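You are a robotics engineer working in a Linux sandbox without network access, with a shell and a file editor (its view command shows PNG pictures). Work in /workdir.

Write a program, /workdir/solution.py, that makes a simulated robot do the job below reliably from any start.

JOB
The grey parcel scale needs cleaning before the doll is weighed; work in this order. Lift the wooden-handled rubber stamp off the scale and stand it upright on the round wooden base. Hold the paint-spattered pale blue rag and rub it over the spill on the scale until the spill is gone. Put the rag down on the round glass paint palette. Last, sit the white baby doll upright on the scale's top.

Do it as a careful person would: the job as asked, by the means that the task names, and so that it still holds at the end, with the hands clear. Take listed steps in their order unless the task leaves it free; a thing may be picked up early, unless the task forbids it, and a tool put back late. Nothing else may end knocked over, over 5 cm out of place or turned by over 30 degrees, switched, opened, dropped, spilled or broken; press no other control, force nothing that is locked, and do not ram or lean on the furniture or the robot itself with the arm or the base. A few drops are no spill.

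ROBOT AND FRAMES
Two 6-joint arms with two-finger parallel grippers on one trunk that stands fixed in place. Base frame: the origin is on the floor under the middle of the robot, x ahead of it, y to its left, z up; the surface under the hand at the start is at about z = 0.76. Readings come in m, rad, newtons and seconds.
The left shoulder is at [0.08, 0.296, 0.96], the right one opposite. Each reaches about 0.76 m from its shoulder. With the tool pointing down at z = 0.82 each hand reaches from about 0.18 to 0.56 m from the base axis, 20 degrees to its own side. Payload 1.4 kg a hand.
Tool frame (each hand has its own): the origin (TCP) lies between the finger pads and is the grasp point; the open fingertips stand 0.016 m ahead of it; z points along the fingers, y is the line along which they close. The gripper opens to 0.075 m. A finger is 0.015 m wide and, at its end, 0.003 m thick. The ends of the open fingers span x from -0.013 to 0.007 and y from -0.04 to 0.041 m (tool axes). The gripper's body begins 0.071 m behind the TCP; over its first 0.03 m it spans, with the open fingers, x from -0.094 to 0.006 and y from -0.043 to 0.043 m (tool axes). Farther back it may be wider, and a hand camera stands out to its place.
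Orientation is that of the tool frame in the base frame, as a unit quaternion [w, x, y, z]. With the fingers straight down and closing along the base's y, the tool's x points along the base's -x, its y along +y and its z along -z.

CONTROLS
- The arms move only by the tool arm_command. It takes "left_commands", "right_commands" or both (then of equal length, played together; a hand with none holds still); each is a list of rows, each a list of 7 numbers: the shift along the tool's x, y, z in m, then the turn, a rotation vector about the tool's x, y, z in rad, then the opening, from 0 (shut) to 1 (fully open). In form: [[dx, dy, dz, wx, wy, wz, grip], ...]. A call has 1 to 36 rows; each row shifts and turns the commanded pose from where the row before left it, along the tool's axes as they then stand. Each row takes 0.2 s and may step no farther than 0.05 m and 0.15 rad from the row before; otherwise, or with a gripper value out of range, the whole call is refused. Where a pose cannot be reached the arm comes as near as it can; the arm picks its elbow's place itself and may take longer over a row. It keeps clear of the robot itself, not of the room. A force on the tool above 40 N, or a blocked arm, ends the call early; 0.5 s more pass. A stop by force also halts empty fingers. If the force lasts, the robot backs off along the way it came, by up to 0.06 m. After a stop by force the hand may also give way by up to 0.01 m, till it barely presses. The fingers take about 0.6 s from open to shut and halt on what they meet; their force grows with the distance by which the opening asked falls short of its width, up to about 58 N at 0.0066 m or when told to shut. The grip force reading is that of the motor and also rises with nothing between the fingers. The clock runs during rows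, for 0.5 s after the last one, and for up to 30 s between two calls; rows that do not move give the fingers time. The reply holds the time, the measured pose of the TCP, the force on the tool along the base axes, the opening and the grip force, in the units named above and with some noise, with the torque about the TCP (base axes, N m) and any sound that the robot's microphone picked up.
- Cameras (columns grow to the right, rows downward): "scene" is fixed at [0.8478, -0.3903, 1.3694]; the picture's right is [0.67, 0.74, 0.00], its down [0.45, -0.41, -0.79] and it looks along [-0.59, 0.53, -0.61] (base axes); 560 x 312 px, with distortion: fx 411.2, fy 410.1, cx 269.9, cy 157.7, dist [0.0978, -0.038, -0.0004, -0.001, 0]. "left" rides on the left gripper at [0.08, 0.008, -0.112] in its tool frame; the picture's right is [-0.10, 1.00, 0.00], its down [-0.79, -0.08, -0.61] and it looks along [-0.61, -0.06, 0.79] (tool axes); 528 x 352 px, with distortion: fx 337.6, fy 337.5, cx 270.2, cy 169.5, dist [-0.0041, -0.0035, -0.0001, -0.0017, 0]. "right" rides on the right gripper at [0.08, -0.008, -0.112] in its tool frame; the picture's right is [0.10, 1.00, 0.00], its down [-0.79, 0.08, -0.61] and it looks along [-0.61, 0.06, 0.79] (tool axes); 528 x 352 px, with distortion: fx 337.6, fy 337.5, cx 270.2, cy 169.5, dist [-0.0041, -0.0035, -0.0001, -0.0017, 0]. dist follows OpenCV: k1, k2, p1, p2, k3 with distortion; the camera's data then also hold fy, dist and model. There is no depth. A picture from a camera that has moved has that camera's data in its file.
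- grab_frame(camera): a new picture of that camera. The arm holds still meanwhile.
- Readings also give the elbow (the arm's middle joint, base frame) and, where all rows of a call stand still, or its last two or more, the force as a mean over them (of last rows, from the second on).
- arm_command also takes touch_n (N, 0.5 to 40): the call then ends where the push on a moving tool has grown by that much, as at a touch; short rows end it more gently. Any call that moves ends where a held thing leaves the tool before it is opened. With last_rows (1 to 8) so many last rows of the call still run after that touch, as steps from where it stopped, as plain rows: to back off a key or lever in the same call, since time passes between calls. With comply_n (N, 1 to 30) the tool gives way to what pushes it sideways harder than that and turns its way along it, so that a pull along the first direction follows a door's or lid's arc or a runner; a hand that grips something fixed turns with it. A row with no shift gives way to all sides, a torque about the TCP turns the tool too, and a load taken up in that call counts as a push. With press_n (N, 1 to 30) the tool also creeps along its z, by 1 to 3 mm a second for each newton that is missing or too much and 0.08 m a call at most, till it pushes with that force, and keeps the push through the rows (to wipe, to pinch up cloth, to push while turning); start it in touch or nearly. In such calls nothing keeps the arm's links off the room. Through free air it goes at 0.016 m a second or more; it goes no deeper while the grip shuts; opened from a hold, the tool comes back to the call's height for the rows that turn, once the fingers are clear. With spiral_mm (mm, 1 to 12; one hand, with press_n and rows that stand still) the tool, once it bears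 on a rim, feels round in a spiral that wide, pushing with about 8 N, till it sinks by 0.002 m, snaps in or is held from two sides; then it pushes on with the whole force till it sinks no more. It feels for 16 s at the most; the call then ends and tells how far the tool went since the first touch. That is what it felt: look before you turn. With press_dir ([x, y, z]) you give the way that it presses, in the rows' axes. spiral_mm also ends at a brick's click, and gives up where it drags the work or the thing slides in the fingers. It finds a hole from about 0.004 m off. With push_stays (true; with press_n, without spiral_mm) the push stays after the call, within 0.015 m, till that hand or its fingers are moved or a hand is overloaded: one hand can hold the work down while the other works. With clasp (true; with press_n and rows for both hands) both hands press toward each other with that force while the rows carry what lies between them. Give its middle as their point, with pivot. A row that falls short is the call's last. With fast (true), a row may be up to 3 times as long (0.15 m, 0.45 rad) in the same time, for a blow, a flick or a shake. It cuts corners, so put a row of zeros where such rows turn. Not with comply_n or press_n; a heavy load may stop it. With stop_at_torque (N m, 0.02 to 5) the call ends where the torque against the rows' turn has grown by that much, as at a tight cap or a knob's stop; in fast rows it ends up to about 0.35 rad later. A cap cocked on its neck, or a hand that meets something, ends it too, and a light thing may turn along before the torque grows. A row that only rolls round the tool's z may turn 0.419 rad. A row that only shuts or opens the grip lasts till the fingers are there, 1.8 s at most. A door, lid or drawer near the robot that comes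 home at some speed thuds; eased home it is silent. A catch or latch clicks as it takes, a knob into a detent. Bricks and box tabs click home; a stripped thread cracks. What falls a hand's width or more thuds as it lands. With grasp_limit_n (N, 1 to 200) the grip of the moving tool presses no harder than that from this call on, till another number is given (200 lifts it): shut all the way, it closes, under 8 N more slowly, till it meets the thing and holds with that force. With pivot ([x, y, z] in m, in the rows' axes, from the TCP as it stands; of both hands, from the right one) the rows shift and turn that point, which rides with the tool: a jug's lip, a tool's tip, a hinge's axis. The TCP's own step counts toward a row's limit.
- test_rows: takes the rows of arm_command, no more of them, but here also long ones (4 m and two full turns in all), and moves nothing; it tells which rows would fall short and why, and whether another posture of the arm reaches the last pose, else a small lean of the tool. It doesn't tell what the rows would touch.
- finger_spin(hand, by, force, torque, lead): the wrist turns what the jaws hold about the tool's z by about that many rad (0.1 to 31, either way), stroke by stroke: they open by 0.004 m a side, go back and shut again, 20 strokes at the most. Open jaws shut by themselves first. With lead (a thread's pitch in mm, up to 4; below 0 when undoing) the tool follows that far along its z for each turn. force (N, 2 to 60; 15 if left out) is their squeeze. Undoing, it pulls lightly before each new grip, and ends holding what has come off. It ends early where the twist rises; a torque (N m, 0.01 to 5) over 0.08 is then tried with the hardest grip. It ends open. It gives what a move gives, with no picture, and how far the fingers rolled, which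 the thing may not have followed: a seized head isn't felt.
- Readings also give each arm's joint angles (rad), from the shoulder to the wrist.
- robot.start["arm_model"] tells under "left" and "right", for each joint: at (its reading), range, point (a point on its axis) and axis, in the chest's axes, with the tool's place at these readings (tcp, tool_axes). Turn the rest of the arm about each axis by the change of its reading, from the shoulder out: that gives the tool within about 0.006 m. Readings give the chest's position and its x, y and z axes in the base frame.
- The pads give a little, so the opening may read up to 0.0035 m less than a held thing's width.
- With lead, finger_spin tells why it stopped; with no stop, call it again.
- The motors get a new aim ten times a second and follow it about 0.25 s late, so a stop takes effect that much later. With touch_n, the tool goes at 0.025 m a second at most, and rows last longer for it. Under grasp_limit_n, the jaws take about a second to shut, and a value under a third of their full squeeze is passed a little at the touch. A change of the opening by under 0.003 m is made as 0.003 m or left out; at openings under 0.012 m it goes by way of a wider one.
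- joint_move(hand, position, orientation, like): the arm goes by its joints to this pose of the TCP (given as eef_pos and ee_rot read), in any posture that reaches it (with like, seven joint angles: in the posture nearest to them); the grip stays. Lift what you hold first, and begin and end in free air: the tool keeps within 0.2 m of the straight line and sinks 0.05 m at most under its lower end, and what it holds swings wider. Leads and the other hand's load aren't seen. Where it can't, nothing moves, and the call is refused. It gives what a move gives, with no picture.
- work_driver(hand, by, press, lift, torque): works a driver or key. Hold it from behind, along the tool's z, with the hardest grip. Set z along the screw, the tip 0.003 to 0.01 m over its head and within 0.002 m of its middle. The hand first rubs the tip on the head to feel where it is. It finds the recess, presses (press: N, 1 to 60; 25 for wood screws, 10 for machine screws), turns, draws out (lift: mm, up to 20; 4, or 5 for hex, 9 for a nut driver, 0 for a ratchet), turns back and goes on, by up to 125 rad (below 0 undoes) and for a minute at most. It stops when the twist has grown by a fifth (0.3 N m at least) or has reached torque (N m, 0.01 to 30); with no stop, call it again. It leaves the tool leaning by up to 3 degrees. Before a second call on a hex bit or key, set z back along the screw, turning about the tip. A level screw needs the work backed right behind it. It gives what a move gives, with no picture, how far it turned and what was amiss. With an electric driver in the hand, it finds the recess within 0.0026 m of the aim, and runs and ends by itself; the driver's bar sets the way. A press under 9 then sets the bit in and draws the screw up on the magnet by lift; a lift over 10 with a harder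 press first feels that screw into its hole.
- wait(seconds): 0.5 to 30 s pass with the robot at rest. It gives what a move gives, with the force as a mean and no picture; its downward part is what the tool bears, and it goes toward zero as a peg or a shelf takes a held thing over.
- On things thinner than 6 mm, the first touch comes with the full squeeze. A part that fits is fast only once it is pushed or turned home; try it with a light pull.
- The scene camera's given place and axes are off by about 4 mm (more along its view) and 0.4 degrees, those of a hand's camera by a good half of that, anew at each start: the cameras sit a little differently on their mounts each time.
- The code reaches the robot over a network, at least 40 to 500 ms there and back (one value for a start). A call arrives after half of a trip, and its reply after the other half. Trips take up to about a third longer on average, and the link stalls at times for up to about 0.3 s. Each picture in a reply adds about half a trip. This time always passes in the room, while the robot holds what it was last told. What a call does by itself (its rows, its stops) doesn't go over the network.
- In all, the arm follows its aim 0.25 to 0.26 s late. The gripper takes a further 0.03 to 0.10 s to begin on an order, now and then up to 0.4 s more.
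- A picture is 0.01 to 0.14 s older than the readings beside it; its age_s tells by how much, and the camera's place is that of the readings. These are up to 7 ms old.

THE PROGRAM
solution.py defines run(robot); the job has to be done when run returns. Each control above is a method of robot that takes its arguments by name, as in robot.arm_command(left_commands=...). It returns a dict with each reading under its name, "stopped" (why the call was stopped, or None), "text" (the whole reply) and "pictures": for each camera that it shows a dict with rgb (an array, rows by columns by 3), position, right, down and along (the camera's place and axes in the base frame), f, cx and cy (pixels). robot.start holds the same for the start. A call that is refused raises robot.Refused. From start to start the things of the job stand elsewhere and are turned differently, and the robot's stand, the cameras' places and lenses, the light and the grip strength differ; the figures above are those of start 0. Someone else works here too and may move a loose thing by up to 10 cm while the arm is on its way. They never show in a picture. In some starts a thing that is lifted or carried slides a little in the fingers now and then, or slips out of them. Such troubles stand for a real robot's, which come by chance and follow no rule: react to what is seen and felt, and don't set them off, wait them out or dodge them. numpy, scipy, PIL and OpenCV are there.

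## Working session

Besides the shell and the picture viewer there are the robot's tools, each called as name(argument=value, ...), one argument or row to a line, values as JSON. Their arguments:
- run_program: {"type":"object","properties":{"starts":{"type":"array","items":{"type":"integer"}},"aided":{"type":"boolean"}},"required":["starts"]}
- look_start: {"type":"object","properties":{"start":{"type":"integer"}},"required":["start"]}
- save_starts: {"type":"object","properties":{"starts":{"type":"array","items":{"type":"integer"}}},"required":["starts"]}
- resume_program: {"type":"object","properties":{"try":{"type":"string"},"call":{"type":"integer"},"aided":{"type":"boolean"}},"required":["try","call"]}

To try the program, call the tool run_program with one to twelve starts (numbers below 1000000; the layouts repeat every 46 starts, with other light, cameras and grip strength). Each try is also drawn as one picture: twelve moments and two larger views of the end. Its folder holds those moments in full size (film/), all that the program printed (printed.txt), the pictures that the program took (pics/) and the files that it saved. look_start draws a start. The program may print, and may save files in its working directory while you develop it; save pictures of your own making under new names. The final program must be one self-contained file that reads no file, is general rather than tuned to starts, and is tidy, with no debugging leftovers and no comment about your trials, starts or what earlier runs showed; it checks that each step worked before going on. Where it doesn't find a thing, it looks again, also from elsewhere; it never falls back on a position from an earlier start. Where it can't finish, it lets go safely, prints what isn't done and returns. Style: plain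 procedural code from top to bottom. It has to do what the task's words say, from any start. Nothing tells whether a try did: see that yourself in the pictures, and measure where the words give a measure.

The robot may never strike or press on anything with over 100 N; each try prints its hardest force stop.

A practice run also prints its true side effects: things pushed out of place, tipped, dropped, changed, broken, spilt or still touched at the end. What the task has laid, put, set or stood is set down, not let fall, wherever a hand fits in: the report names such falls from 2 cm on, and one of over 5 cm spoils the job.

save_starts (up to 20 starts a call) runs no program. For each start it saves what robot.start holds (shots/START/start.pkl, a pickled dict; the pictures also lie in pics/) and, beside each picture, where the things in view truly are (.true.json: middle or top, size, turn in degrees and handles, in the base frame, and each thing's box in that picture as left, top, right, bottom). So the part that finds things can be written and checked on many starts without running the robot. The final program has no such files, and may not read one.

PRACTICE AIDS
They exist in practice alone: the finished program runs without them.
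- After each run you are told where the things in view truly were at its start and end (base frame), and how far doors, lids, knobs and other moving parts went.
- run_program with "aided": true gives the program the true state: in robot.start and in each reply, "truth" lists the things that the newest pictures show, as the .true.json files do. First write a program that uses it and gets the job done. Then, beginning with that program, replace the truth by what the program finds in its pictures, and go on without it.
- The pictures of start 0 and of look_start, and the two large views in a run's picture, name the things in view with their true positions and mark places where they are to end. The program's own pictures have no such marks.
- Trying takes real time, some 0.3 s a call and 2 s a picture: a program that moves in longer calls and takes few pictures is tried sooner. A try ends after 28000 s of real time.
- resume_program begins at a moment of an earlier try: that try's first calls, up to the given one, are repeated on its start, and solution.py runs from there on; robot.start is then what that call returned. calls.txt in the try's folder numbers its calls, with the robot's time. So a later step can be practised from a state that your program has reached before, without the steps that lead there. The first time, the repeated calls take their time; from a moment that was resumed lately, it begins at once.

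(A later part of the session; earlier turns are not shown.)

run_program(
  starts=[20,21,22,23,24,25,26,27,28,29,30,31],
)

```text
start 20: the program ran to its end; ended at 252 s after 169 calls; force stops 0; side effects: none; picture: runs/030_start20/film.png
truly, at the start (base frame, m): rubber stamp middle [0.385, 0.124, 0.817], turned -126.0 degrees; display base top [0.614, -0.122, 0.771], turned -95.0 degrees; paint rag middle [0.303, 0.358, 0.761], its own corners [[0.193, 0.451, 0.761], [0.208, 0.254, 0.761], [0.406, 0.268, 0.761], [0.391, 0.465, 0.761]], 100% lying open; glass lid palette middle [0.513, 0.39, 0.768], turned -178.0 degrees; baby doll middle [0.219, -0.078, 0.795], turned -114.0 degrees; parcel scale pan top [0.348, 0.12, 0.778], turned -90.0 degrees; doll head middle [0.221, -0.079, 0.86], turned to -0.0 degrees (shut 0.0, open 90.0); doll left arm middle [0.25, -0.054, 0.805], turned to -0.0 degrees (shut 0.0, open 60.0); doll right arm middle [0.222, -0.117, 0.805], turned to -0.0 degrees (shut 0.0, open 60.0); doll left leg middle [0.258, -0.067, 0.771], turned to 0.0 degrees (shut 0.0, open 80.0); parcel scale tare button middle [0.244, 0.065, 0.779], slid to -0.0 (shut 0.0, open 0.002); doll right leg middle [0.237, -0.114, 0.771], turned to -0.0 degrees (shut 0.0, open 80.0); parcel scale middle [0.33, 0.12, 0.769], turned -90.0 degrees; silicone finger cap middle [0.498, 0.507, 0.767], turned 161.0 degrees; silicone finger cap middle [0.58, 0.601, 0.767], turned -161.0 degrees; moss bag middle [0.579, 0.09, 0.77]
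truly, at the end (base frame, m): rubber stamp middle [0.62, -0.118, 0.811], turned -159.0 degrees; display base top [0.614, -0.122, 0.771], turned -95.0 degrees; paint rag middle [0.51, 0.404, 0.786], its own corners [[0.476, 0.393, 0.775], [0.496, 0.348, 0.774], [0.574, 0.439, 0.769], [0.542, 0.467, 0.769]], 27% lying open; glass lid palette middle [0.513, 0.39, 0.768], turned -178.0 degrees; baby doll middle [0.349, 0.122, 0.813], turned -112.0 degrees; doll head middle [0.35, 0.122, 0.878], turned to -0.1 degrees (shut 0.0, open 90.0); doll left arm middle [0.379, 0.147, 0.823], turned to -0.0 degrees (shut 0.0, open 60.0); silicone finger cap middle [0.498, 0.507, 0.767], turned 161.0 degrees; parcel scale middle [0.33, 0.12, 0.769], turned -90.0 degrees; doll left leg middle [0.387, 0.134, 0.789], turned to 0.0 degrees (shut 0.0, open 80.0); doll right arm middle [0.352, 0.083, 0.823], turned to -0.0 degrees (shut 0.0, open 60.0); parcel scale tare button middle [0.244, 0.065, 0.779], slid to -0.0 (shut 0.0, open 0.002); doll right leg middle [0.368, 0.087, 0.789], turned to 0.0 degrees (shut 0.0, open 80.0)
truly, parts that move: doll head turns from 0 (shut) to 90 (open) degrees: -0 at the start, -0.1 to -0 on the way, -0.1 at the end; doll left arm turns from 0 (shut) to 60 (open) degrees: -0 at the start, -0 to -0 on the way, -0 at the end; doll right arm turns from 0 (shut) to 60 (open) degrees: -0 at the start, -0 to -0 on the way, -0 at the end; doll left leg turns from 0 (shut) to 80 (open) degrees: 0 at the start, 0 to 0 on the way, 0 at the end; parcel scale tare button slides from 0 (shut) to 2 (open) mm: -0 at the start, -0 to -0 on the way, -0 at the end; doll right leg turns from 0 (shut) to 80 (open) degrees: -0 at the start, -0 to -0 on the way, 0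 at the end; glue gun trigger turns from 0 (shut) to 17 (open) degrees: -0 at the start, -0 to -0 on the way, -0 at the end
Done: find the things
Done: stand the stamp on the wooden base
Done: wipe the spill off the scale
Done: put the rag on the palette
Done: sit the doll on the scale

start 21: the program ran to its end; ended at 209 s after 172 calls; force stops 0; side effects: none; picture: runs/030_start21/film.png
truly, at the start (base frame, m): rubber stamp middle [0.357, 0.073, 0.817], turned 74.0 degrees; display base top [0.516, -0.143, 0.771], turned -122.0 degrees; paint rag middle [0.253, 0.308, 0.761], its own corners [[0.143, 0.401, 0.761], [0.158, 0.204, 0.761], [0.356, 0.218, 0.761], [0.341, 0.415, 0.761]], 100% lying open; glass lid palette middle [0.484, 0.292, 0.768], turned 75.0 degrees; baby doll middle [0.228, -0.196, 0.795], turned 173.0 degrees; parcel scale pan top [0.298, 0.07, 0.778], turned -90.0 degrees; doll head middle [0.228, -0.198, 0.86], turned to 0.0 degrees (shut 0.0, open 90.0); parcel scale middle [0.28, 0.07, 0.769], turned -90.0 degrees; doll left arm middle [0.26, -0.218, 0.805], turned to -0.0 degrees (shut 0.0, open 60.0); doll right arm middle [0.191, -0.21, 0.805], turned to -0.0 degrees (shut 0.0, open 60.0); doll left leg middle [0.25, -0.23, 0.771], turned to 0.0 degrees (shut 0.0, open 80.0); doll right leg middle [0.199, -0.224, 0.771], turned to 0.0 degrees (shut 0.0, open 80.0); moss bag middle [0.529, 0.04, 0.77]; silicone finger cap middle [0.448, 0.457, 0.767], turned 161.0 degrees; glue trimming middle [0.602, 0.138, 0.761], its own corners [[0.588, 0.15, 0.761], [0.603, 0.132, 0.761], [0.614, 0.13, 0.761], [0.616, 0.137, 0.761]], 100% lying open; display base middle [0.516, -0.143, 0.766], turned -122.0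 degrees
truly, at the end (base frame, m): rubber stamp middle [0.514, -0.145, 0.811], turned 42.0 degrees; display base top [0.516, -0.143, 0.771], turned -122.0 degrees; paint rag middle [0.487, 0.303, 0.784], its own corners [[0.461, 0.318, 0.775], [0.453, 0.289, 0.777], [0.543, 0.297, 0.772], [0.568, 0.312, 0.768]], 29% lying open; glass lid palette middle [0.484, 0.292, 0.768], turned 75.0 degrees; baby doll middle [0.299, 0.07, 0.813], turned -157.0 degrees; parcel scale pan top [0.298, 0.07, 0.778], turned -90.0 degrees; silicone finger cap middle [0.448, 0.457, 0.767], turned 161.0 degrees; silicone finger cap middle [0.5, 0.473, 0.767], turned -137.0 degrees; doll head middle [0.3, 0.068, 0.878], turned to -0.1 degrees (shut 0.0, open 90.0); silicone finger cap middle [0.53, 0.551, 0.767], turned -161.0 degrees; doll left arm middle [0.338, 0.066, 0.823], turned to -0.0 degrees (shut 0.0, open 60.0); parcel scale middle [0.28, 0.07, 0.769], turned -90.0 degrees; doll right arm middle [0.274, 0.039, 0.823], turned to -0.0 degrees (shut 0.0, open 60.0); glue gun trigger middle [0.563, 0.599, 0.777], turned to -0.0 degrees (shut 0.0, open 17.0); doll left leg middle [0.335, 0.051, 0.789], turned to 0.0 degrees (shut 0.0, open 80.0); yarn end middle [0.612, 0.49, 0.761], its own corners [[0.602, 0.508, 0.761], [0.616, 0.469, 0.761], [0.62, 0.47, 0.761], [0.613, 0.497, 0.761]], 100% lying open
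truly, parts that move: doll head turns from 0 (shut) to 90 (open) degrees: 0 at the start, -0.1 to 0 on the way, -0.1 at the end; doll left arm turns from 0 (shut) to 60 (open) degrees: -0 at the start, -0 to -0 on the way, -0 at the end; doll right arm turns from 0 (shut) to 60 (open) degrees: -0 at the start, -0 to -0 on the way, -0 at the end; doll left leg turns from 0 (shut) to 80 (open) degrees: 0 at the start, 0 to 0 on the way, 0 at the end; doll right leg turns from 0 (shut) to 80 (open) degrees: 0 at the start, 0 to 0 on the way, 0 at the end; glue gun trigger turns from 0 (shut) to 17 (open) degrees: -0 at the start, -0 to -0 on the way, -0 at the end; parcel scale tare button slides from 0 (shut) to 2 (open) mm: -0 at the start, -0 to -0 on the way, -0 at the end
Done: find the things
Done: stand the stamp on the wooden base
Done: wipe the spill off the scale
Done: put the rag on the palette
Done: sit the doll on the scale

start 22: the program ran to its end; ended at 263 s after 181 calls; force stops 0; side effects: none; picture: runs/030_start22/film.png
truly, at the start (base frame, m): rubber stamp middle [0.343, 0.119, 0.817], turned -97.0 degrees; display base top [0.546, -0.043, 0.771], turned -42.0 degrees; paint rag middle [0.253, 0.358, 0.761], its own corners [[0.143, 0.451, 0.761], [0.158, 0.254, 0.761], [0.356, 0.268, 0.761], [0.341, 0.465, 0.761]], 100% lying open; glass lid palette middle [0.52, 0.313, 0.768], turned 87.0 degrees; baby doll middle [0.244, -0.174, 0.795], turned -171.0 degrees; parcel scale pan top [0.298, 0.12, 0.778], turned -90.0 degrees; doll head middle [0.244, -0.176, 0.86], turned to 0.0 degrees (shut 0.0, open 90.0); doll left arm middle [0.281, -0.187, 0.805], turned to -0.0 degrees (shut 0.0, open 60.0); doll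 right arm middle [0.213, -0.198, 0.805], turned to -0.0 degrees (shut 0.0, open 60.0); parcel scale tare button middle [0.194, 0.065, 0.779], slid to -0.0 (shut 0.0, open 0.002); parcel scale middle [0.28, 0.12, 0.769], turned -90.0 degrees; display base middle [0.546, -0.043, 0.766], turned -42.0 degrees; moss bag middle [0.529, 0.09, 0.77]; silicone finger cap middle [0.448, 0.507, 0.767], turned 161.0 degrees; silicone finger cap middle [0.5, 0.523, 0.767], turned -137.0 degrees
truly, at the end (base frame, m): rubber stamp middle [0.542, -0.048, 0.811], turned -124.0 degrees; display base top [0.546, -0.043, 0.771], turned -42.0 degrees; paint rag middle [0.51, 0.324, 0.786], its own corners [[0.538, 0.33, 0.776], [0.475, 0.322, 0.778], [0.516, 0.298, 0.777], [0.574, 0.306, 0.773]], 24% lying open; glass lid palette middle [0.52, 0.313, 0.768], turned 87.0 degrees; baby doll middle [0.298, 0.121, 0.813], turned -142.0 degrees; parcel scale pan top [0.298, 0.12, 0.778], turned -90.0 degrees; silicone finger cap middle [0.448, 0.507, 0.767], turned 161.0 degrees; doll head middle [0.299, 0.119, 0.878], turned to -0.0 degrees (shut 0.0, open 90.0); silicone finger cap middle [0.5, 0.523, 0.767], turned -137.0 degrees; doll left arm middle [0.336, 0.128, 0.823], turned to -0.0 degrees (shut 0.0, open 60.0); parcel scale middle [0.28, 0.12, 0.769], turned -90.0 degrees; doll left leg middle [0.337, 0.112, 0.789], turned to 0.0 degrees (shut 0.0, open 80.0); silicone finger cap middle [0.53, 0.601, 0.767], turned -161.0 degrees; doll right leg middle [0.297, 0.081, 0.789], turned to 0.0 degrees (shut 0.0, open 80.0)
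truly, parts that move: doll head turns from 0 (shut) to 90 (open) degrees: 0 at the start, 0 to 0 on the way, -0 at the end; doll left arm turns from 0 (shut) to 60 (open) degrees: -0 at the start, -0 to -0 on the way, -0 at the end; doll right arm turns from 0 (shut) to 60 (open) degrees: -0 at the start, -0 to -0 on the way, -0 at the end; parcel scale tare button slides from 0 (shut) to 2 (open) mm: -0 at the start, -0 to -0 on the way, -0 at the end; glue gun trigger turns from 0 (shut) to 17 (open) degrees: -0 at the start, -0 to -0 on the way, -0 at the end; doll left leg turns from 0 (shut) to 80 (open) degrees: -0 at the start, -0 to -0 on the way, 0 at the end; doll right leg turns from 0 (shut) to 80 (open) degrees: 0 at the start, 0 to 0 on the way, 0 at the end
Done: find the things
Done: stand the stamp on the wooden base
Done: wipe the spill off the scale
Done: put the rag on the palette
Done: sit the doll on the scale

start 23: the program ran to its end; ended at 236 s after 176 calls; force stops 0; side effects: none; picture: runs/030_start23/film.png
truly, at the start (base frame, m): rubber stamp middle [0.339, 0.116, 0.817], turned 95.0 degrees; display base top [0.525, -0.06, 0.771], turned 172.0 degrees; paint rag middle [0.253, 0.358, 0.761], its own corners [[0.143, 0.451, 0.761], [0.158, 0.254, 0.761], [0.356, 0.268, 0.761], [0.341, 0.465, 0.761]], 100% lying open; glass lid palette middle [0.493, 0.329, 0.768], turned 162.0 degrees; baby doll middle [0.33, -0.121, 0.795], turned -138.0 degrees; parcel scale pan top [0.298, 0.12, 0.778], turned -90.0 degrees; doll head middle [0.331, -0.123, 0.86], turned to 0.0 degrees (shut 0.0, open 90.0); doll left arm middle [0.368, -0.111, 0.805], turned to -0.0 degrees (shut 0.0, open 60.0); doll right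 arm middle [0.317, -0.158, 0.805], turned to -0.0 degrees (shut 0.0, open 60.0); parcel scale tare button middle [0.194, 0.065, 0.779], slid to -0.0 (shut 0.0, open 0.002); doll left leg middle [0.37, -0.127, 0.771], turned to -0.0 degrees (shut 0.0, open 80.0); parcel scale middle [0.28, 0.12, 0.769], turned -90.0 degrees; doll right leg middle [0.332, -0.161, 0.771], turned to -0.0 degrees (shut 0.0, open 80.0); display base middle [0.525, -0.06, 0.766], turned 172.0 degrees; moss bag middle [0.529, 0.09, 0.77]; silicone finger cap middle [0.448, 0.507, 0.767], turned 161.0 degrees
truly, at the end (base frame, m): rubber stamp middle [0.534, -0.058, 0.811], turned 85.0 degrees; display base top [0.525, -0.06, 0.771], turned 172.0 degrees; paint rag middle [0.497, 0.318, 0.786], its own corners [[0.502, 0.342, 0.777], [0.447, 0.326, 0.775], [0.499, 0.237, 0.763], [0.527, 0.351, 0.776]], 24% lying open; glass lid palette middle [0.493, 0.329, 0.768], turned 162.0 degrees; baby doll middle [0.302, 0.122, 0.813], turned -111.0 degrees; parcel scale pan top [0.298, 0.12, 0.778], turned -90.0 degrees; silicone finger cap middle [0.448, 0.507, 0.767], turned 161.0 degrees; doll head middle [0.304, 0.122, 0.878], turned to -0.0 degrees (shut 0.0, open 90.0); doll left arm middle [0.332, 0.148, 0.823], turned to -0.0 degrees (shut 0.0, open 60.0); silicone finger cap middle [0.5, 0.523, 0.767], turned -137.0 degrees; doll left leg middle [0.34, 0.135, 0.789], turned to 0.0 degrees (shut 0.0, open 80.0); parcel scale middle [0.28, 0.12, 0.769], turned -90.0 degrees; doll right arm middle [0.307, 0.083, 0.823], turned to -0.0 degrees (shut 0.0, open 60.0); silicone finger cap middle [0.53, 0.601, 0.767], turned -161.0 degrees; doll right leg middle [0.322, 0.087, 0.789], turned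 to 0.0 degrees (shut 0.0, open 80.0); glue gun trigger middle [0.563, 0.649, 0.777], turned to -0.0 degrees (shut 0.0, open 17.0)
truly, parts that move: doll head turns from 0 (shut) to 90 (open) degrees: 0 at the start, 0 to 0 on the way, -0 at the end; doll left arm turns from 0 (shut) to 60 (open) degrees: -0 at the start, -0 to -0 on the way, -0 at the end; doll right arm turns from 0 (shut) to 60 (open) degrees: -0 at the start, -0 to -0 on the way, -0 at the end; parcel scale tare button slides from 0 (shut) to 2 (open) mm: -0 at the start, -0 to -0 on the way, -0 at the end; doll left leg turns from 0 (shut) to 80 (open) degrees: -0 at the start, -0 to -0 on the way, 0 at the end; doll right leg turns from 0 (shut) to 80 (open) degrees: -0 at the start, -0 to -0 on the way, 0 at the end; glue gun trigger turns from 0 (shut) to 17 (open) degrees: -0 at the start, -0 to -0 on the way, -0 at the end
Done: find the things
Done: stand the stamp on the wooden base
Done: wipe the spill off the scale
Done: put the rag on the palette
Done: sit the doll on the scale

start 24: the program ran to its end; ended at 228 s after 186 calls; force stops 0; side effects: none; picture: runs/030_start24/film.png
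truly, at the start (base frame, m): rubber stamp middle [0.398, 0.102, 0.817], turned 160.0 degrees; display base top [0.468, -0.165, 0.771], turned 147.0 degrees; paint rag middle [0.303, 0.358, 0.761], its own corners [[0.193, 0.451, 0.761], [0.208, 0.254, 0.761], [0.406, 0.268, 0.761], [0.391, 0.465, 0.761]], 100% lying open; glass lid palette middle [0.528, 0.34, 0.768], turned -111.0 degrees; baby doll middle [0.265, -0.046, 0.795], turned -161.0 degrees; parcel scale pan top [0.348, 0.12, 0.778], turned -90.0 degrees; doll head middle [0.266, -0.048, 0.86], turned to 0.0 degrees (shut 0.0, open 90.0); doll left arm middle [0.304, -0.052, 0.805], turned to -0.0 degrees (shut 0.0, open 60.0); doll right arm middle [0.238, -0.075, 0.805], turned to -0.0 degrees (shut 0.0, open 60.0); parcel scale tare button middle [0.244, 0.065, 0.779], slid to -0.0 (shut 0.0, open 0.002); doll left leg middle [0.299, -0.067, 0.771], turned to 0.0 degrees (shut 0.0, open 80.0); doll right leg middle [0.251, -0.084, 0.771], turned to 0.0 degrees (shut 0.0, open 80.0); parcel scale middle [0.33, 0.12, 0.769], turned -90.0 degrees; display base middle [0.468, -0.165, 0.766], turned 147.0 degrees; moss bag middle [0.579, 0.09, 0.77]; silicone finger cap middle [0.498, 0.507, 0.767], turned 161.0 degrees
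truly, at the end (base frame, m): rubber stamp middle [0.471, -0.162, 0.811], turned 129.0 degrees; display base top [0.468, -0.165, 0.771], turned 147.0 degrees; paint rag middle [0.526, 0.345, 0.786], its own corners [[0.465, 0.401, 0.776], [0.536, 0.294, 0.774], [0.59, 0.37, 0.771], [0.598, 0.332, 0.772]], 27% lying open; glass lid palette middle [0.528, 0.34, 0.768], turned -111.0 degrees; baby doll middle [0.351, 0.122, 0.813], turned -155.0 degrees; doll head middle [0.352, 0.12, 0.878], turned to -0.0 degrees (shut 0.0, open 90.0); silicone finger cap middle [0.498, 0.507, 0.767], turned 161.0 degrees; doll left arm middle [0.39, 0.12, 0.823], turned to -0.0 degrees (shut 0.0, open 60.0); doll right arm middle [0.327, 0.091, 0.823], turned to -0.0 degrees (shut 0.0, open 60.0); parcel scale middle [0.33, 0.12, 0.769], turned -90.0 degrees; doll left leg middle [0.387, 0.105, 0.789], turned to 0.0 degrees (shut 0.0, open 80.0); doll right leg middle [0.341, 0.083, 0.789], turned to 0.0 degrees (shut 0.0, open 80.0); parcel scale tare button middle [0.244, 0.065, 0.779], slid to -0.0 (shut 0.0, open 0.002); silicone finger cap middle [0.55, 0.523, 0.767], turned -137.0 degrees; display base middle [0.468, -0.165, 0.766], turned 147.0 degrees
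truly, parts that move: doll head turns from 0 (shut) to 90 (open) degrees: 0 at the start, 0 to 0 on the way, -0 at the end; doll left arm turns from 0 (shut) to 60 (open) degrees: -0 at the start, -0 to -0 on the way, -0 at the end; doll right arm turns from 0 (shut) to 60 (open) degrees: -0 at the start, -0 to -0 on the way, -0 at the end; parcel scale tare button slides from 0 (shut) to 2 (open) mm: -0 at the start, -0 to -0 on the way, -0 at the end; doll left leg turns from 0 (shut) to 80 (open) degrees: 0 at the start, 0 to 0 on the way, 0 at the end; doll right leg turns from 0 (shut) to 80 (open) degrees: 0 at the start, 0 to 0 on the way, 0 at the end; glue gun trigger turns from 0 (shut) to 17 (open) degrees: -0 at the start, -0 to -0 on the way, -0 at the end
Done: find the things
Done: stand the stamp on the wooden base
Done: wipe the spill off the scale
Done: put the rag on the palette
Done: sit the doll on the scale

start 25: the program ran to its end; ended at 207 s after 174 calls; force stops 0; side effects: none; picture: runs/030_start25/film.png
truly, at the start (base frame, m): rubber stamp middle [0.437, 0.015, 0.817], turned -33.0 degrees; display base top [0.619, -0.167, 0.771], turned 72.0 degrees; paint rag middle [0.353, 0.258, 0.761], its own corners [[0.243, 0.351, 0.761], [0.258, 0.154, 0.761], [0.456, 0.168, 0.761], [0.441, 0.365, 0.761]], 100% lying open; glass lid palette middle [0.593, 0.278, 0.768], turned -10.0 degrees; baby doll middle [0.313, -0.222, 0.795], turned 121.0 degrees; parcel scale pan top [0.398, 0.02, 0.778], turned -90.0 degrees; doll head middle [0.311, -0.223, 0.86], turned to 0.0 degrees (shut 0.0, open 90.0); parcel scale tare button middle [0.294, -0.035, 0.779], slid to -0.0 (shut 0.0, open 0.002); doll right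 arm middle [0.279, -0.202, 0.805], turned to -0.0 degrees (shut 0.0, open 60.0); parcel scale middle [0.38, 0.02, 0.769], turned -90.0 degrees; doll right leg middle [0.273, -0.216, 0.771], turned to 0.0 degrees (shut 0.0, open 80.0); doll left arm middle [0.315, -0.261, 0.805], turned to -0.0 degrees (shut 0.0, open 60.0); doll left leg middle [0.3, -0.26, 0.771], turned to 0.0 degrees (shut 0.0, open 80.0); silicone finger cap middle [0.548, 0.407, 0.767], turned 161.0 degrees; display base middle [0.619, -0.167, 0.766], turned 72.0 degrees; moss bag middle [0.629, -0.01, 0.77]
truly, at the end (base frame, m): rubber stamp middle [0.623, -0.169, 0.811], turned -59.0 degrees; display base top [0.619, -0.167, 0.771], turned 72.0 degrees; paint rag middle [0.597, 0.3, 0.79], its own corners [[0.517, 0.296, 0.77], [0.568, 0.274, 0.776], [0.659, 0.3, 0.771], [0.656, 0.309, 0.77]], 20% lying open; glass lid palette middle [0.593, 0.278, 0.768], turned -10.0 degrees; baby doll middle [0.402, 0.02, 0.813], turned 148.0 degrees; parcel scale pan top [0.398, 0.02, 0.778], turned -90.0 degrees; silicone finger cap middle [0.548, 0.407, 0.767], turned 161.0 degrees; silicone finger cap middle [0.6, 0.423, 0.767], turned -137.0 degrees
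truly, parts that move: doll head turns from 0 (shut) to 90 (open) degrees: 0 at the start, 0 to 0 on the way, -0 at the end; parcel scale tare button slides from 0 (shut) to 2 (open) mm: -0 at the start, -0 to -0 on the way, -0 at the end; doll right arm turns from 0 (shut) to 60 (open) degrees: -0 at the start, -0 to -0 on the way, -0 at the end; doll right leg turns from 0 (shut) to 80 (open) degrees: 0 at the start, 0 to 0 on the way, 0 at the end; doll left arm turns from 0 (shut) to 60 (open) degrees: -0 at the start, -0 to -0 on the way, -0 at the end; doll left leg turns from 0 (shut) to 80 (open) degrees: 0 at the start, 0 to 0 on the way, 0 at the end; glue gun trigger turns from 0 (shut) to 17 (open) degrees: -0 at the start, -0 to -0 on the way, -0 at the end; glue gun switch slides from 0 (shut) to 8 (open) mm: 8 at the start, 8 to 8 on the way, 8 at the end
Done: find the things
Done: stand the stamp on the wooden base
Done: wipe the spill off the scale
Done: put the rag on the palette
Done: sit the doll on the scale

start 26: the program ran to its end; ended at 203 s after 168 calls; force stops 0; side effects: none; picture: runs/030_start26/film.png
truly, at the start (base frame, m): rubber stamp middle [0.34, 0.063, 0.817], turned 133.0 degrees; display base top [0.549, -0.19, 0.771], turned -13.0 degrees; paint rag middle [0.253, 0.308, 0.761], its own corners [[0.143, 0.401, 0.761], [0.158, 0.204, 0.761], [0.356, 0.218, 0.761], [0.341, 0.415, 0.761]], 100% lying open; glass lid palette middle [0.468, 0.335, 0.768], turned -85.0 degrees; baby doll middle [0.272, -0.107, 0.795], turned 147.0 degrees; parcel scale pan top [0.298, 0.07, 0.778], turned -90.0 degrees; doll head middle [0.271, -0.109, 0.86], turned to -0.0 degrees (shut 0.0, open 90.0);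 doll right arm middle [0.233, -0.103, 0.805], turned to -0.0 degrees (shut 0.0, open 60.0); doll left arm middle [0.291, -0.141, 0.805], turned to -0.0 degrees (shut 0.0, open 60.0); doll right leg middle [0.234, -0.119, 0.771], turned to 0.0 degrees (shut 0.0, open 80.0); doll left leg middle [0.276, -0.147, 0.771], turned to 0.0 degrees (shut 0.0, open 80.0); parcel scale tare button middle [0.194, 0.015, 0.779], slid to -0.0 (shut 0.0, open 0.002); parcel scale middle [0.28, 0.07, 0.769], turned -90.0 degrees; silicone finger cap middle [0.448, 0.458, 0.767], turned 161.0 degrees; silicone finger cap middle [0.5, 0.473, 0.767], turned -137.0 degrees; glue trimming middle [0.602, 0.138, 0.761], its own corners [[0.588, 0.151, 0.761], [0.603, 0.132, 0.761], [0.614, 0.13, 0.761], [0.615, 0.137, 0.761]], 100% lying open
truly, at the end (base frame, m): rubber stamp middle [0.546, -0.193, 0.811], turned 93.0 degrees; display base top [0.549, -0.19, 0.771], turned -13.0 degrees; paint rag middle [0.468, 0.336, 0.785], its own corners [[0.394, 0.315, 0.769], [0.449, 0.32, 0.776], [0.524, 0.335, 0.773], [0.546, 0.351, 0.771]], 30% lying open; glass lid palette middle [0.468, 0.335, 0.768], turned -85.0 degrees; baby doll middle [0.3, 0.075, 0.813], turned 164.0 degrees; parcel scale pan top [0.298, 0.07, 0.778], turned -90.0 degrees; silicone finger cap middle [0.448, 0.458, 0.767], turned 161.0 degrees; silicone finger cap middle [0.5, 0.473, 0.767], turned -137.0 degrees; silicone finger cap middle [0.53, 0.551, 0.767], turned -161.0 degrees; doll head middle [0.299, 0.073, 0.878], turned to -1.0 degrees (shut 0.0, open 90.0); glue gun trigger middle [0.563, 0.6, 0.777], turned to -0.0 degrees (shut 0.0, open 17.0); parcel scale middle [0.28, 0.07, 0.769], turned -90.0 degrees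; doll right leg middle [0.267, 0.052, 0.789], turned to 0.0 degrees (shut 0.0, open 80.0); doll left arm middle [0.328, 0.048, 0.823], turned to -0.0 degrees (shut 0.0, open 60.0); glue gun switch middle [0.572, 0.644, 0.795], slid to 0.008 (shut 0.0, open 0.008); hot glue gun middle [0.579, 0.592, 0.777], turned -30.0 degrees
truly, parts that move: doll head turns from 0 (shut) to 90 (open) degrees: -0 at the start, -1 to -0 on the way, -1 at the end; doll right arm turns from 0 (shut) to 60 (open) degrees: -0 at the start, -0 to -0 on the way, -0 at the end; doll left arm turns from 0 (shut) to 60 (open) degrees: -0 at the start, -0 to -0 on the way, -0 at the end; doll right leg turns from 0 (shut) to 80 (open) degrees: 0 at the start, 0 to 0 on the way, 0 at the end; doll left leg turns from 0 (shut) to 80 (open) degrees: 0 at the start, 0 to 0 on the way, -0 at the end; parcel scale tare button slides from 0 (shut) to 2 (open) mm: -0 at the start, -0 to -0 on the way, -0 at the end; glue gun trigger turns from 0 (shut) to 17 (open) degrees: -0 at the start, -0 to -0 on the way, -0 at the end; glue gun switch slides from 0 (shut) to 8 (open) mm: 8 at the start, 8 to 8 on the way, 8 at the end
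Done: find the things
Done: stand the stamp on the wooden base
Done: wipe the spill off the scale
Done: put the rag on the palette
Done: sit the doll on the scale

start 27: the program ran to its end; ended at 223 s after 179 calls; force stops 0; side effects: none; picture: runs/030_start27/film.png
truly, at the start (base frame, m): rubber stamp middle [0.329, 0.119, 0.817], turned -10.0 degrees; display base top [0.49, -0.105, 0.771], turned 75.0 degrees; paint rag middle [0.253, 0.358, 0.761], its own corners [[0.143, 0.451, 0.761], [0.158, 0.254, 0.761], [0.356, 0.268, 0.761], [0.341, 0.465, 0.761]], 100% lying open; glass lid palette middle [0.492, 0.325, 0.768], turned -171.0 degrees; baby doll middle [0.251, -0.076, 0.795], turned -127.0 degrees; parcel scale pan top [0.298, 0.12, 0.778], turned -90.0 degrees; doll head middle [0.253, -0.077, 0.86], turned to -0.0 degrees (shut 0.0, open 90.0); doll left arm middle [0.287, -0.059, 0.805], turned to -0.0 degrees (shut 0.0, open 60.0); doll right arm middle [0.245, -0.115, 0.805], turned to -0.0 degrees (shut 0.0, open 60.0); doll left leg middle [0.291, -0.074, 0.771], turned to -0.0 degrees (shut 0.0, open 80.0); parcel scale tare button middle [0.194, 0.065, 0.779], slid to -0.0 (shut 0.0, open 0.002); doll right leg middle [0.261, -0.115, 0.771], turned to -0.0 degrees (shut 0.0, open 80.0); parcel scale middle [0.28, 0.12, 0.769], turned -90.0 degrees; display base middle [0.49, -0.105, 0.766], turned 75.0 degrees; moss bag middle [0.529, 0.09, 0.77]; silicone finger cap middle [0.448, 0.507, 0.767], turned 161.0 degrees
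truly, at the end (base frame, m): rubber stamp middle [0.489, -0.108, 0.811], turned -43.0 degrees; display base top [0.49, -0.105, 0.771], turned 75.0 degrees; paint rag middle [0.478, 0.329, 0.789], its own corners [[0.489, 0.355, 0.776], [0.433, 0.288, 0.773], [0.45, 0.325, 0.777], [0.493, 0.394, 0.771]], 25% lying open; glass lid palette middle [0.492, 0.325, 0.768], turned -171.0 degrees; baby doll middle [0.297, 0.119, 0.813], turned -114.0 degrees; silicone finger cap middle [0.448, 0.507, 0.767], turned 161.0 degrees; doll head middle [0.299, 0.118, 0.878], turned to -0.0 degrees (shut 0.0, open 90.0); doll left arm middle [0.328, 0.143, 0.823], turned to -0.0 degrees (shut 0.0, open 60.0); silicone finger cap middle [0.5, 0.523, 0.767], turned -137.0 degrees; doll left leg middle [0.336, 0.13, 0.789], turned to 0.0 degrees (shut 0.0, open 80.0); parcel scale middle [0.28, 0.12, 0.769], turned -90.0 degrees; doll right arm middle [0.299, 0.08, 0.823], turned to -0.0 degrees (shut 0.0, open 60.0); silicone finger cap middle [0.53, 0.601, 0.767], turned -161.0 degrees; doll right leg middle [0.315, 0.083, 0.789], turned to 0.0 degrees (shut 0.0, open 80.0); parcel scale tare button middle [0.194, 0.065, 0.779], slid to -0.0 (shut 0.0, open 0.002); glue gun trigger middle [0.563, 0.649, 0.777], turned to -0.0 degrees (shut 0.0, open 17.0)
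truly, parts that move: doll head turns from 0 (shut) to 90 (open) degrees: -0 at the start, -0 to -0 on the way, -0 at the end; doll left arm turns from 0 (shut) to 60 (open) degrees: -0 at the start, -0 to -0 on the way, -0 at the end; doll right arm turns from 0 (shut) to 60 (open) degrees: -0 at the start, -0 to -0 on the way, -0 at the end; doll left leg turns from 0 (shut) to 80 (open) degrees: -0 at the start, -0 to -0 on the way, 0 at the end; parcel scale tare button slides from 0 (shut) to 2 (open) mm: -0 at the start, -0 to -0 on the way, -0 at the end; doll right leg turns from 0 (shut) to 80 (open) degrees: -0 at the start, -0 to -0 on the way, 0 at the end; glue gun trigger turns from 0 (shut) to 17 (open) degrees: -0 at the start, -0 to -0 on the way, -0 at the end
Done: find the things
Done: stand the stamp on the wooden base
Done: wipe the spill off the scale
Done: put the rag on the palette
Done: sit the doll on the scale

start 28: the program ran to its end; ended at 219 s after 172 calls; force stops 0; side effects: none; picture: runs/030_start28/film.png
truly, at the start (base frame, m): rubber stamp middle [0.342, 0.085, 0.817], turned 108.0 degrees; display base top [0.445, -0.134, 0.771], turned -94.0 degrees; paint rag middle [0.253, 0.308, 0.761], its own corners [[0.143, 0.401, 0.761], [0.158, 0.204, 0.761], [0.356, 0.218, 0.761], [0.341, 0.415, 0.761]], 100% lying open; glass lid palette middle [0.452, 0.292, 0.768], turned 178.0 degrees; baby doll middle [0.212, -0.187, 0.795], turned -23.0 degrees; parcel scale pan top [0.298, 0.07, 0.778], turned -90.0 degrees; doll head middle [0.212, -0.185, 0.86], turned to 0.0 degrees (shut 0.0, open 90.0); doll right arm middle [0.251, -0.184, 0.805], turned to -0.0 degrees (shut 0.0, open 60.0);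 doll left arm middle [0.187, -0.157, 0.805], turned to -0.0 degrees (shut 0.0, open 60.0); parcel scale tare button middle [0.194, 0.015, 0.779], slid to -0.0 (shut 0.0, open 0.002); doll right leg middle [0.247, -0.168, 0.771], turned to -0.0 degrees (shut 0.0, open 80.0); doll left leg middle [0.2, -0.148, 0.771], turned to -0.0 degrees (shut 0.0, open 80.0); parcel scale middle [0.28, 0.07, 0.769], turned -90.0 degrees; display base middle [0.445, -0.134, 0.766], turned -94.0 degrees; silicone finger cap middle [0.448, 0.457, 0.767], turned 161.0 degrees; moss bag middle [0.529, 0.04, 0.77]
truly, at the end (base frame, m): rubber stamp middle [0.441, -0.136, 0.811], turned 80.0 degrees; display base top [0.445, -0.134, 0.771], turned -94.0 degrees; paint rag middle [0.45, 0.31, 0.787], its own corners [[0.458, 0.279, 0.777], [0.406, 0.274, 0.774], [0.429, 0.323, 0.775], [0.524, 0.344, 0.768]], 23% lying open; glass lid palette middle [0.452, 0.292, 0.768], turned 178.0 degrees; baby doll middle [0.299, 0.066, 0.813], turned -3.0 degrees; silicone finger cap middle [0.448, 0.457, 0.767], turned 161.0 degrees; silicone finger cap middle [0.5, 0.473, 0.767], turned -137.0 degrees; doll left arm middle [0.265, 0.086, 0.823], turned to -0.0 degrees (shut 0.0, open 60.0); doll head middle [0.299, 0.068, 0.878], turned to 0.0 degrees (shut 0.0, open 90.0); doll left leg middle [0.275, 0.098, 0.789], turned to 0.0 degrees (shut 0.0, open 80.0); silicone finger cap middle [0.53, 0.551, 0.767], turned -161.0 degrees; doll right arm middle [0.335, 0.083, 0.823], turned to -0.0 degrees (shut 0.0, open 60.0); doll right leg middle [0.326, 0.096, 0.789], turned to 0.0 degrees (shut 0.0, open 80.0); parcel scale middle [0.28, 0.07, 0.769], turned -90.0 degrees; glue gun trigger middle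 [0.563, 0.599, 0.777], turned to -0.0 degrees (shut 0.0, open 17.0); display base middle [0.445, -0.134, 0.766], turned -94.0 degrees
truly, parts that move: doll head turns from 0 (shut) to 90 (open) degrees: 0 at the start, 0 to 0 on the way, 0 at the end; doll right arm turns from 0 (shut) to 60 (open) degrees: -0 at the start, -0 to -0 on the way, -0 at the end; doll left arm turns from 0 (shut) to 60 (open) degrees: -0 at the start, -0 to -0 on the way, -0 at the end; parcel scale tare button slides from 0 (shut) to 2 (open) mm: -0 at the start, -0 to -0 on the way, -0 at the end; doll right leg turns from 0 (shut) to 80 (open) degrees: -0 at the start, -0 to -0 on the way, 0 at the end; doll left leg turns from 0 (shut) to 80 (open) degrees: -0 at the start, -0 to -0 on the way, 0 at the end; glue gun trigger turns from 0 (shut) to 17 (open) degrees: -0 at the start, -0 to -0 on the way, -0 at the end
Done: find the things
Done: stand the stamp on the wooden base
Done: wipe the spill off the scale
Done: put the rag on the palette
Done: sit the doll on the scale

start 29: the program ran to its end; ended at 405 s after 255 calls; force stops 0; side effects: none; picture: runs/030_start29/film.png
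truly, at the start (base frame, m): rubber stamp middle [0.35, 0.156, 0.817], turned 78.0 degrees; display base top [0.489, -0.112, 0.771], turned 79.0 degrees; paint rag middle [0.253, 0.408, 0.761], its own corners [[0.143, 0.501, 0.761], [0.158, 0.304, 0.761], [0.356, 0.318, 0.761], [0.341, 0.515, 0.761]], 100% lying open; glass lid palette middle [0.451, 0.383, 0.768], turned -85.0 degrees; baby doll middle [0.317, 0.0, 0.795], turned 82.0 degrees; parcel scale pan top [0.298, 0.17, 0.778], turned -90.0 degrees; doll head middle [0.315, 0.0, 0.86], turned to -0.0 degrees (shut 0.0, open 90.0); doll right arm middle [0.304, 0.037, 0.805], turned to -0.0 degrees (shut 0.0, open 60.0); doll left arm middle [0.294, -0.032, 0.805], turned to -0.0 degrees (shut 0.0, open 60.0); doll right leg middle [0.29, 0.03, 0.771], turned to -0.0 degrees (shut 0.0, open 80.0); doll left leg middle [0.283, -0.021, 0.771], turned to -0.0 degrees (shut 0.0, open 80.0); parcel scale tare button middle [0.194, 0.115, 0.779], slid to -0.0 (shut 0.0, open 0.002); parcel scale middle [0.28, 0.17, 0.769], turned -90.0 degrees; silicone finger cap middle [0.448, 0.557, 0.767], turned 161.0 degrees; display base middle [0.489, -0.112, 0.766], turned 79.0 degrees; moss bag middle [0.529, 0.14, 0.77]
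truly, at the end (base frame, m): rubber stamp middle [0.493, -0.115, 0.811], turned 62.0 degrees; display base top [0.489, -0.112, 0.771], turned 79.0 degrees; paint rag middle [0.443, 0.392, 0.786], its own corners [[0.41, 0.362, 0.785], [0.402, 0.375, 0.773], [0.431, 0.433, 0.773], [0.459, 0.445, 0.777]], 19% lying open; glass lid palette middle [0.451, 0.383, 0.768], turned -85.0 degrees; baby doll middle [0.302, 0.176, 0.813], turned 95.0 degrees; parcel scale pan top [0.298, 0.17, 0.778], turned -90.0 degrees; doll right arm middle [0.281, 0.209, 0.823], turned to -0.0 degrees (shut 0.0, open 60.0); doll head middle [0.3, 0.176, 0.878], turned to -0.1 degrees (shut 0.0, open 90.0); doll right leg middle [0.269, 0.198, 0.789], turned to 0.0 degrees (shut 0.0, open 80.0); silicone finger cap middle [0.448, 0.557, 0.767], turned 161.0 degrees; parcel scale middle [0.28, 0.17, 0.769], turned -90.0 degrees; silicone finger cap middle [0.5, 0.573, 0.767], turned -137.0 degrees; parcel scale tare button middle [0.194, 0.115, 0.779], slid to -0.0 (shut 0.0, open 0.002); silicone finger cap middle [0.53, 0.651, 0.767], turned -161.0 degrees
truly, parts that move: doll head turns from 0 (shut) to 90 (open) degrees: -0 at the start, -0.1 to -0 on the way, -0.1 at the end; doll right arm turns from 0 (shut) to 60 (open) degrees: -0 at the start, -0 to -0 on the way, -0 at the end; doll left arm turns from 0 (shut) to 60 (open) degrees: -0 at the start, -0 to -0 on the way, -0 at the end; doll right leg turns from 0 (shut) to 80 (open) degrees: -0 at the start, -0 to -0 on the way, 0 at the end; doll left leg turns from 0 (shut) to 80 (open) degrees: -0 at the start, -0 to -0 on the way, 0 at the end; parcel scale tare button slides from 0 (shut) to 2 (open) mm: -0 at the start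, -0 to -0 on the way, -0 at the end; glue gun trigger turns from 0 (shut) to 17 (open) degrees: -0 at the start, -0 to -0 on the way, -0 at the end
Done: find the things
Done: stand the stamp on the wooden base
Done: wipe the spill off the scale
Done: put the rag on the palette
Done: sit the doll on the scale

start 30: the program ran to its end; ended at 254 s after 184 calls; force stops 0; side effects: none; picture: runs/030_start30/film.png
truly, at the start (base frame, m): rubber stamp middle [0.341, 0.102, 0.817], turned 69.0 degrees; display base top [0.423, -0.159, 0.771], turned -36.0 degrees; paint rag middle [0.253, 0.358, 0.761], its own corners [[0.143, 0.451, 0.761], [0.158, 0.254, 0.761], [0.356, 0.268, 0.761], [0.341, 0.465, 0.761]], 100% lying open; glass lid palette middle [0.461, 0.359, 0.768], turned 92.0 degrees; baby doll middle [0.214, -0.162, 0.795], turned -138.0 degrees; parcel scale pan top [0.298, 0.12, 0.778], turned -90.0 degrees; doll head middle [0.215, -0.164, 0.86], turned to -0.0 degrees (shut 0.0, open 90.0); doll left arm middle [0.252, -0.152, 0.805], turned to -0.0 degrees (shut 0.0, open 60.0); parcel scale middle [0.28, 0.12, 0.769], turned -90.0 degrees; doll left leg middle [0.254, -0.168, 0.771], turned to -0.0 degrees (shut 0.0, open 80.0); doll right arm middle [0.201, -0.199, 0.805], turned to -0.0 degrees (shut 0.0, open 60.0); doll right leg middle [0.216, -0.202, 0.771], turned to -0.0 degrees (shut 0.0, open 80.0); display base middle [0.423, -0.159, 0.766], turned -36.0 degrees; moss bag middle [0.529, 0.09, 0.77]; silicone finger cap middle [0.448, 0.507, 0.767], turned 161.0 degrees; silicone finger cap middle [0.5, 0.523, 0.767], turned -137.0 degrees
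truly, at the end (base frame, m): rubber stamp middle [0.413, -0.161, 0.811], turned 37.0 degrees; display base top [0.423, -0.159, 0.771], turned -36.0 degrees; paint rag middle [0.454, 0.365, 0.787], its own corners [[0.492, 0.372, 0.775], [0.441, 0.394, 0.776], [0.432, 0.353, 0.776], [0.522, 0.328, 0.771]], 23% lying open; glass lid palette middle [0.461, 0.359, 0.768], turned 92.0 degrees; baby doll middle [0.299, 0.123, 0.813], turned -105.0 degrees; parcel scale pan top [0.298, 0.12, 0.778], turned -90.0 degrees; silicone finger cap middle [0.448, 0.507, 0.767], turned 161.0 degrees; doll head middle [0.301, 0.123, 0.878], turned to 2.2 degrees (shut 0.0, open 90.0); doll left arm middle [0.326, 0.152, 0.823], turned to -0.0 degrees (shut 0.0, open 60.0); silicone finger cap middle [0.5, 0.523, 0.767], turned -137.0 degrees; doll left leg middle [0.336, 0.14, 0.789], turned to -0.0 degrees (shut 0.0, open 80.0); parcel scale middle [0.28, 0.12, 0.769], turned -90.0 degrees; doll right arm middle [0.308, 0.085, 0.823], turned to -0.0 degrees (shut 0.0, open 60.0); doll right leg middle [0.323, 0.091, 0.789], turned to -0.0 degrees (shut 0.0, open 80.0); display base middle [0.423, -0.159, 0.766], turned -36.0 degrees; silicone finger cap middle [0.53, 0.601, 0.767], turned -161.0 degrees
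truly, parts that move: doll head turns from 0 (shut) to 90 (open) degrees: -0 at the start, -0 to 2.2 on the way, 2.2 at the end; doll left arm turns from 0 (shut) to 60 (open) degrees: -0 at the start, -0 to -0 on the way, -0 at the end; doll left leg turns from 0 (shut) to 80 (open) degrees: -0 at the start, -0 to -0 on the way, -0 at the end; doll right arm turns from 0 (shut) to 60 (open) degrees: -0 at the start, -0 to -0 on the way, -0 at the end; doll right leg turns from 0 (shut) to 80 (open) degrees: -0 at the start, -0 to -0 on the way, -0 at the end; parcel scale tare button slides from 0 (shut) to 2 (open) mm: -0 at the start, -0 to -0 on the way, -0 at the end; glue gun trigger turns from 0 (shut) to 17 (open) degrees: -0 at the start, -0 to -0 on the way, -0 at the end
Done: find the things
Done: stand the stamp on the wooden base
Done: wipe the spill off the scale
Done: put the rag on the palette
Done: sit the doll on the scale

start 31: the program ran to its end; ended at 203 s after 170 calls; force stops 0; side effects: none; picture: runs/030_start31/film.png
truly, at the start (base frame, m): rubber stamp middle [0.357, 0.074, 0.817], turned -98.0 degrees; display base top [0.496, -0.202, 0.771], turned -12.0 degrees; paint rag middle [0.253, 0.308, 0.761], its own corners [[0.143, 0.401, 0.761], [0.158, 0.204, 0.761], [0.356, 0.218, 0.761], [0.341, 0.415, 0.761]], 100% lying open; glass lid palette middle [0.504, 0.295, 0.768], turned -6.0 degrees; baby doll middle [0.287, -0.183, 0.795], turned -1.0 degrees; parcel scale pan top [0.298, 0.07, 0.778], turned -90.0 degrees; doll head middle [0.287, -0.181, 0.86], turned to 0.0 degrees (shut 0.0, open 90.0); doll left arm middle [0.253, -0.164, 0.805], turned to -0.0 degrees (shut 0.0, open 60.0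); doll right arm middle [0.322, -0.166, 0.805], turned to -0.0 degrees (shut 0.0, open 60.0); doll left leg middle [0.262, -0.151, 0.771], turned to -0.0 degrees (shut 0.0, open 80.0); parcel scale middle [0.28, 0.07, 0.769], turned -90.0 degrees; doll right leg middle [0.313, -0.153, 0.771], turned to 0.0 degrees (shut 0.0, open 80.0); parcel scale tare button middle [0.194, 0.015, 0.779], slid to -0.0 (shut 0.0, open 0.002); silicone finger cap middle [0.448, 0.457, 0.767], turned 161.0 degrees; moss bag middle [0.529, 0.04, 0.77]; glue trimming middle [0.602, 0.138, 0.761], its own corners [[0.588, 0.15, 0.761], [0.603, 0.132, 0.761], [0.614, 0.13, 0.761], [0.616, 0.137, 0.761]], 100% lying open
truly, at the end (base frame, m): rubber stamp middle [0.493, -0.205, 0.811], turned -135.0 degrees; display base top [0.496, -0.202, 0.771], turned -12.0 degrees; paint rag middle [0.507, 0.306, 0.789], its own corners [[0.446, 0.305, 0.782], [0.467, 0.29, 0.784], [0.561, 0.306, 0.772], [0.545, 0.31, 0.774]], 23% lying open; glass lid palette middle [0.504, 0.295, 0.768], turned -6.0 degrees; baby doll middle [0.3, 0.069, 0.813], turned 29.0 degrees; silicone finger cap middle [0.448, 0.457, 0.767], turned 161.0 degrees; silicone finger cap middle [0.5, 0.473, 0.767], turned -137.0 degrees; silicone finger cap middle [0.53, 0.551, 0.767], turned -161.0 degrees; doll right arm middle [0.322, 0.102, 0.823], turned to -0.0 degrees (shut 0.0, open 60.0); doll right leg middle [0.308, 0.109, 0.789], turned to 0.0 degrees (shut 0.0, open 80.0); doll head middle [0.299, 0.071, 0.878], turned to -0.1 degrees (shut 0.0, open 90.0); doll left arm middle [0.261, 0.068, 0.823], turned to -0.0 degrees (shut 0.0, open 60.0); doll left leg middle [0.263, 0.084, 0.789], turned to -0.0 degrees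 (shut 0.0, open 80.0); glue gun trigger middle [0.563, 0.599, 0.777], turned to -0.0 degrees (shut 0.0, open 17.0); display base middle [0.496, -0.202, 0.766], turned -12.0 degrees; parcel scale middle [0.28, 0.07, 0.769], turned -90.0 degrees
truly, parts that move: doll head turns from 0 (shut) to 90 (open) degrees: 0 at the start, -0.1 to 0 on the way, -0.1 at the end; doll left arm turns from 0 (shut) to 60 (open) degrees: -0 at the start, -0 to -0 on the way, -0 at the end; doll right arm turns from 0 (shut) to 60 (open) degrees: -0 at the start, -0 to -0 on the way, -0 at the end; doll left leg turns from 0 (shut) to 80 (open) degrees: -0 at the start, -0 to -0 on the way, -0 at the end; doll right leg turns from 0 (shut) to 80 (open) degrees: 0 at the start, 0 to 0 on the way, 0 at the end; parcel scale tare button slides from 0 (shut) to 2 (open) mm: -0 at the start, -0 to -0 on the way, -0 at the end; glue gun trigger turns from 0 (shut) to 17 (open) degrees: -0 at the start, -0 to -0 on the way, -0 at the end
Done: find the things
Done: stand the stamp on the wooden base
Done: wipe the spill off the scale
Done: put the rag on the palette
Done: sit the doll on the scale
```

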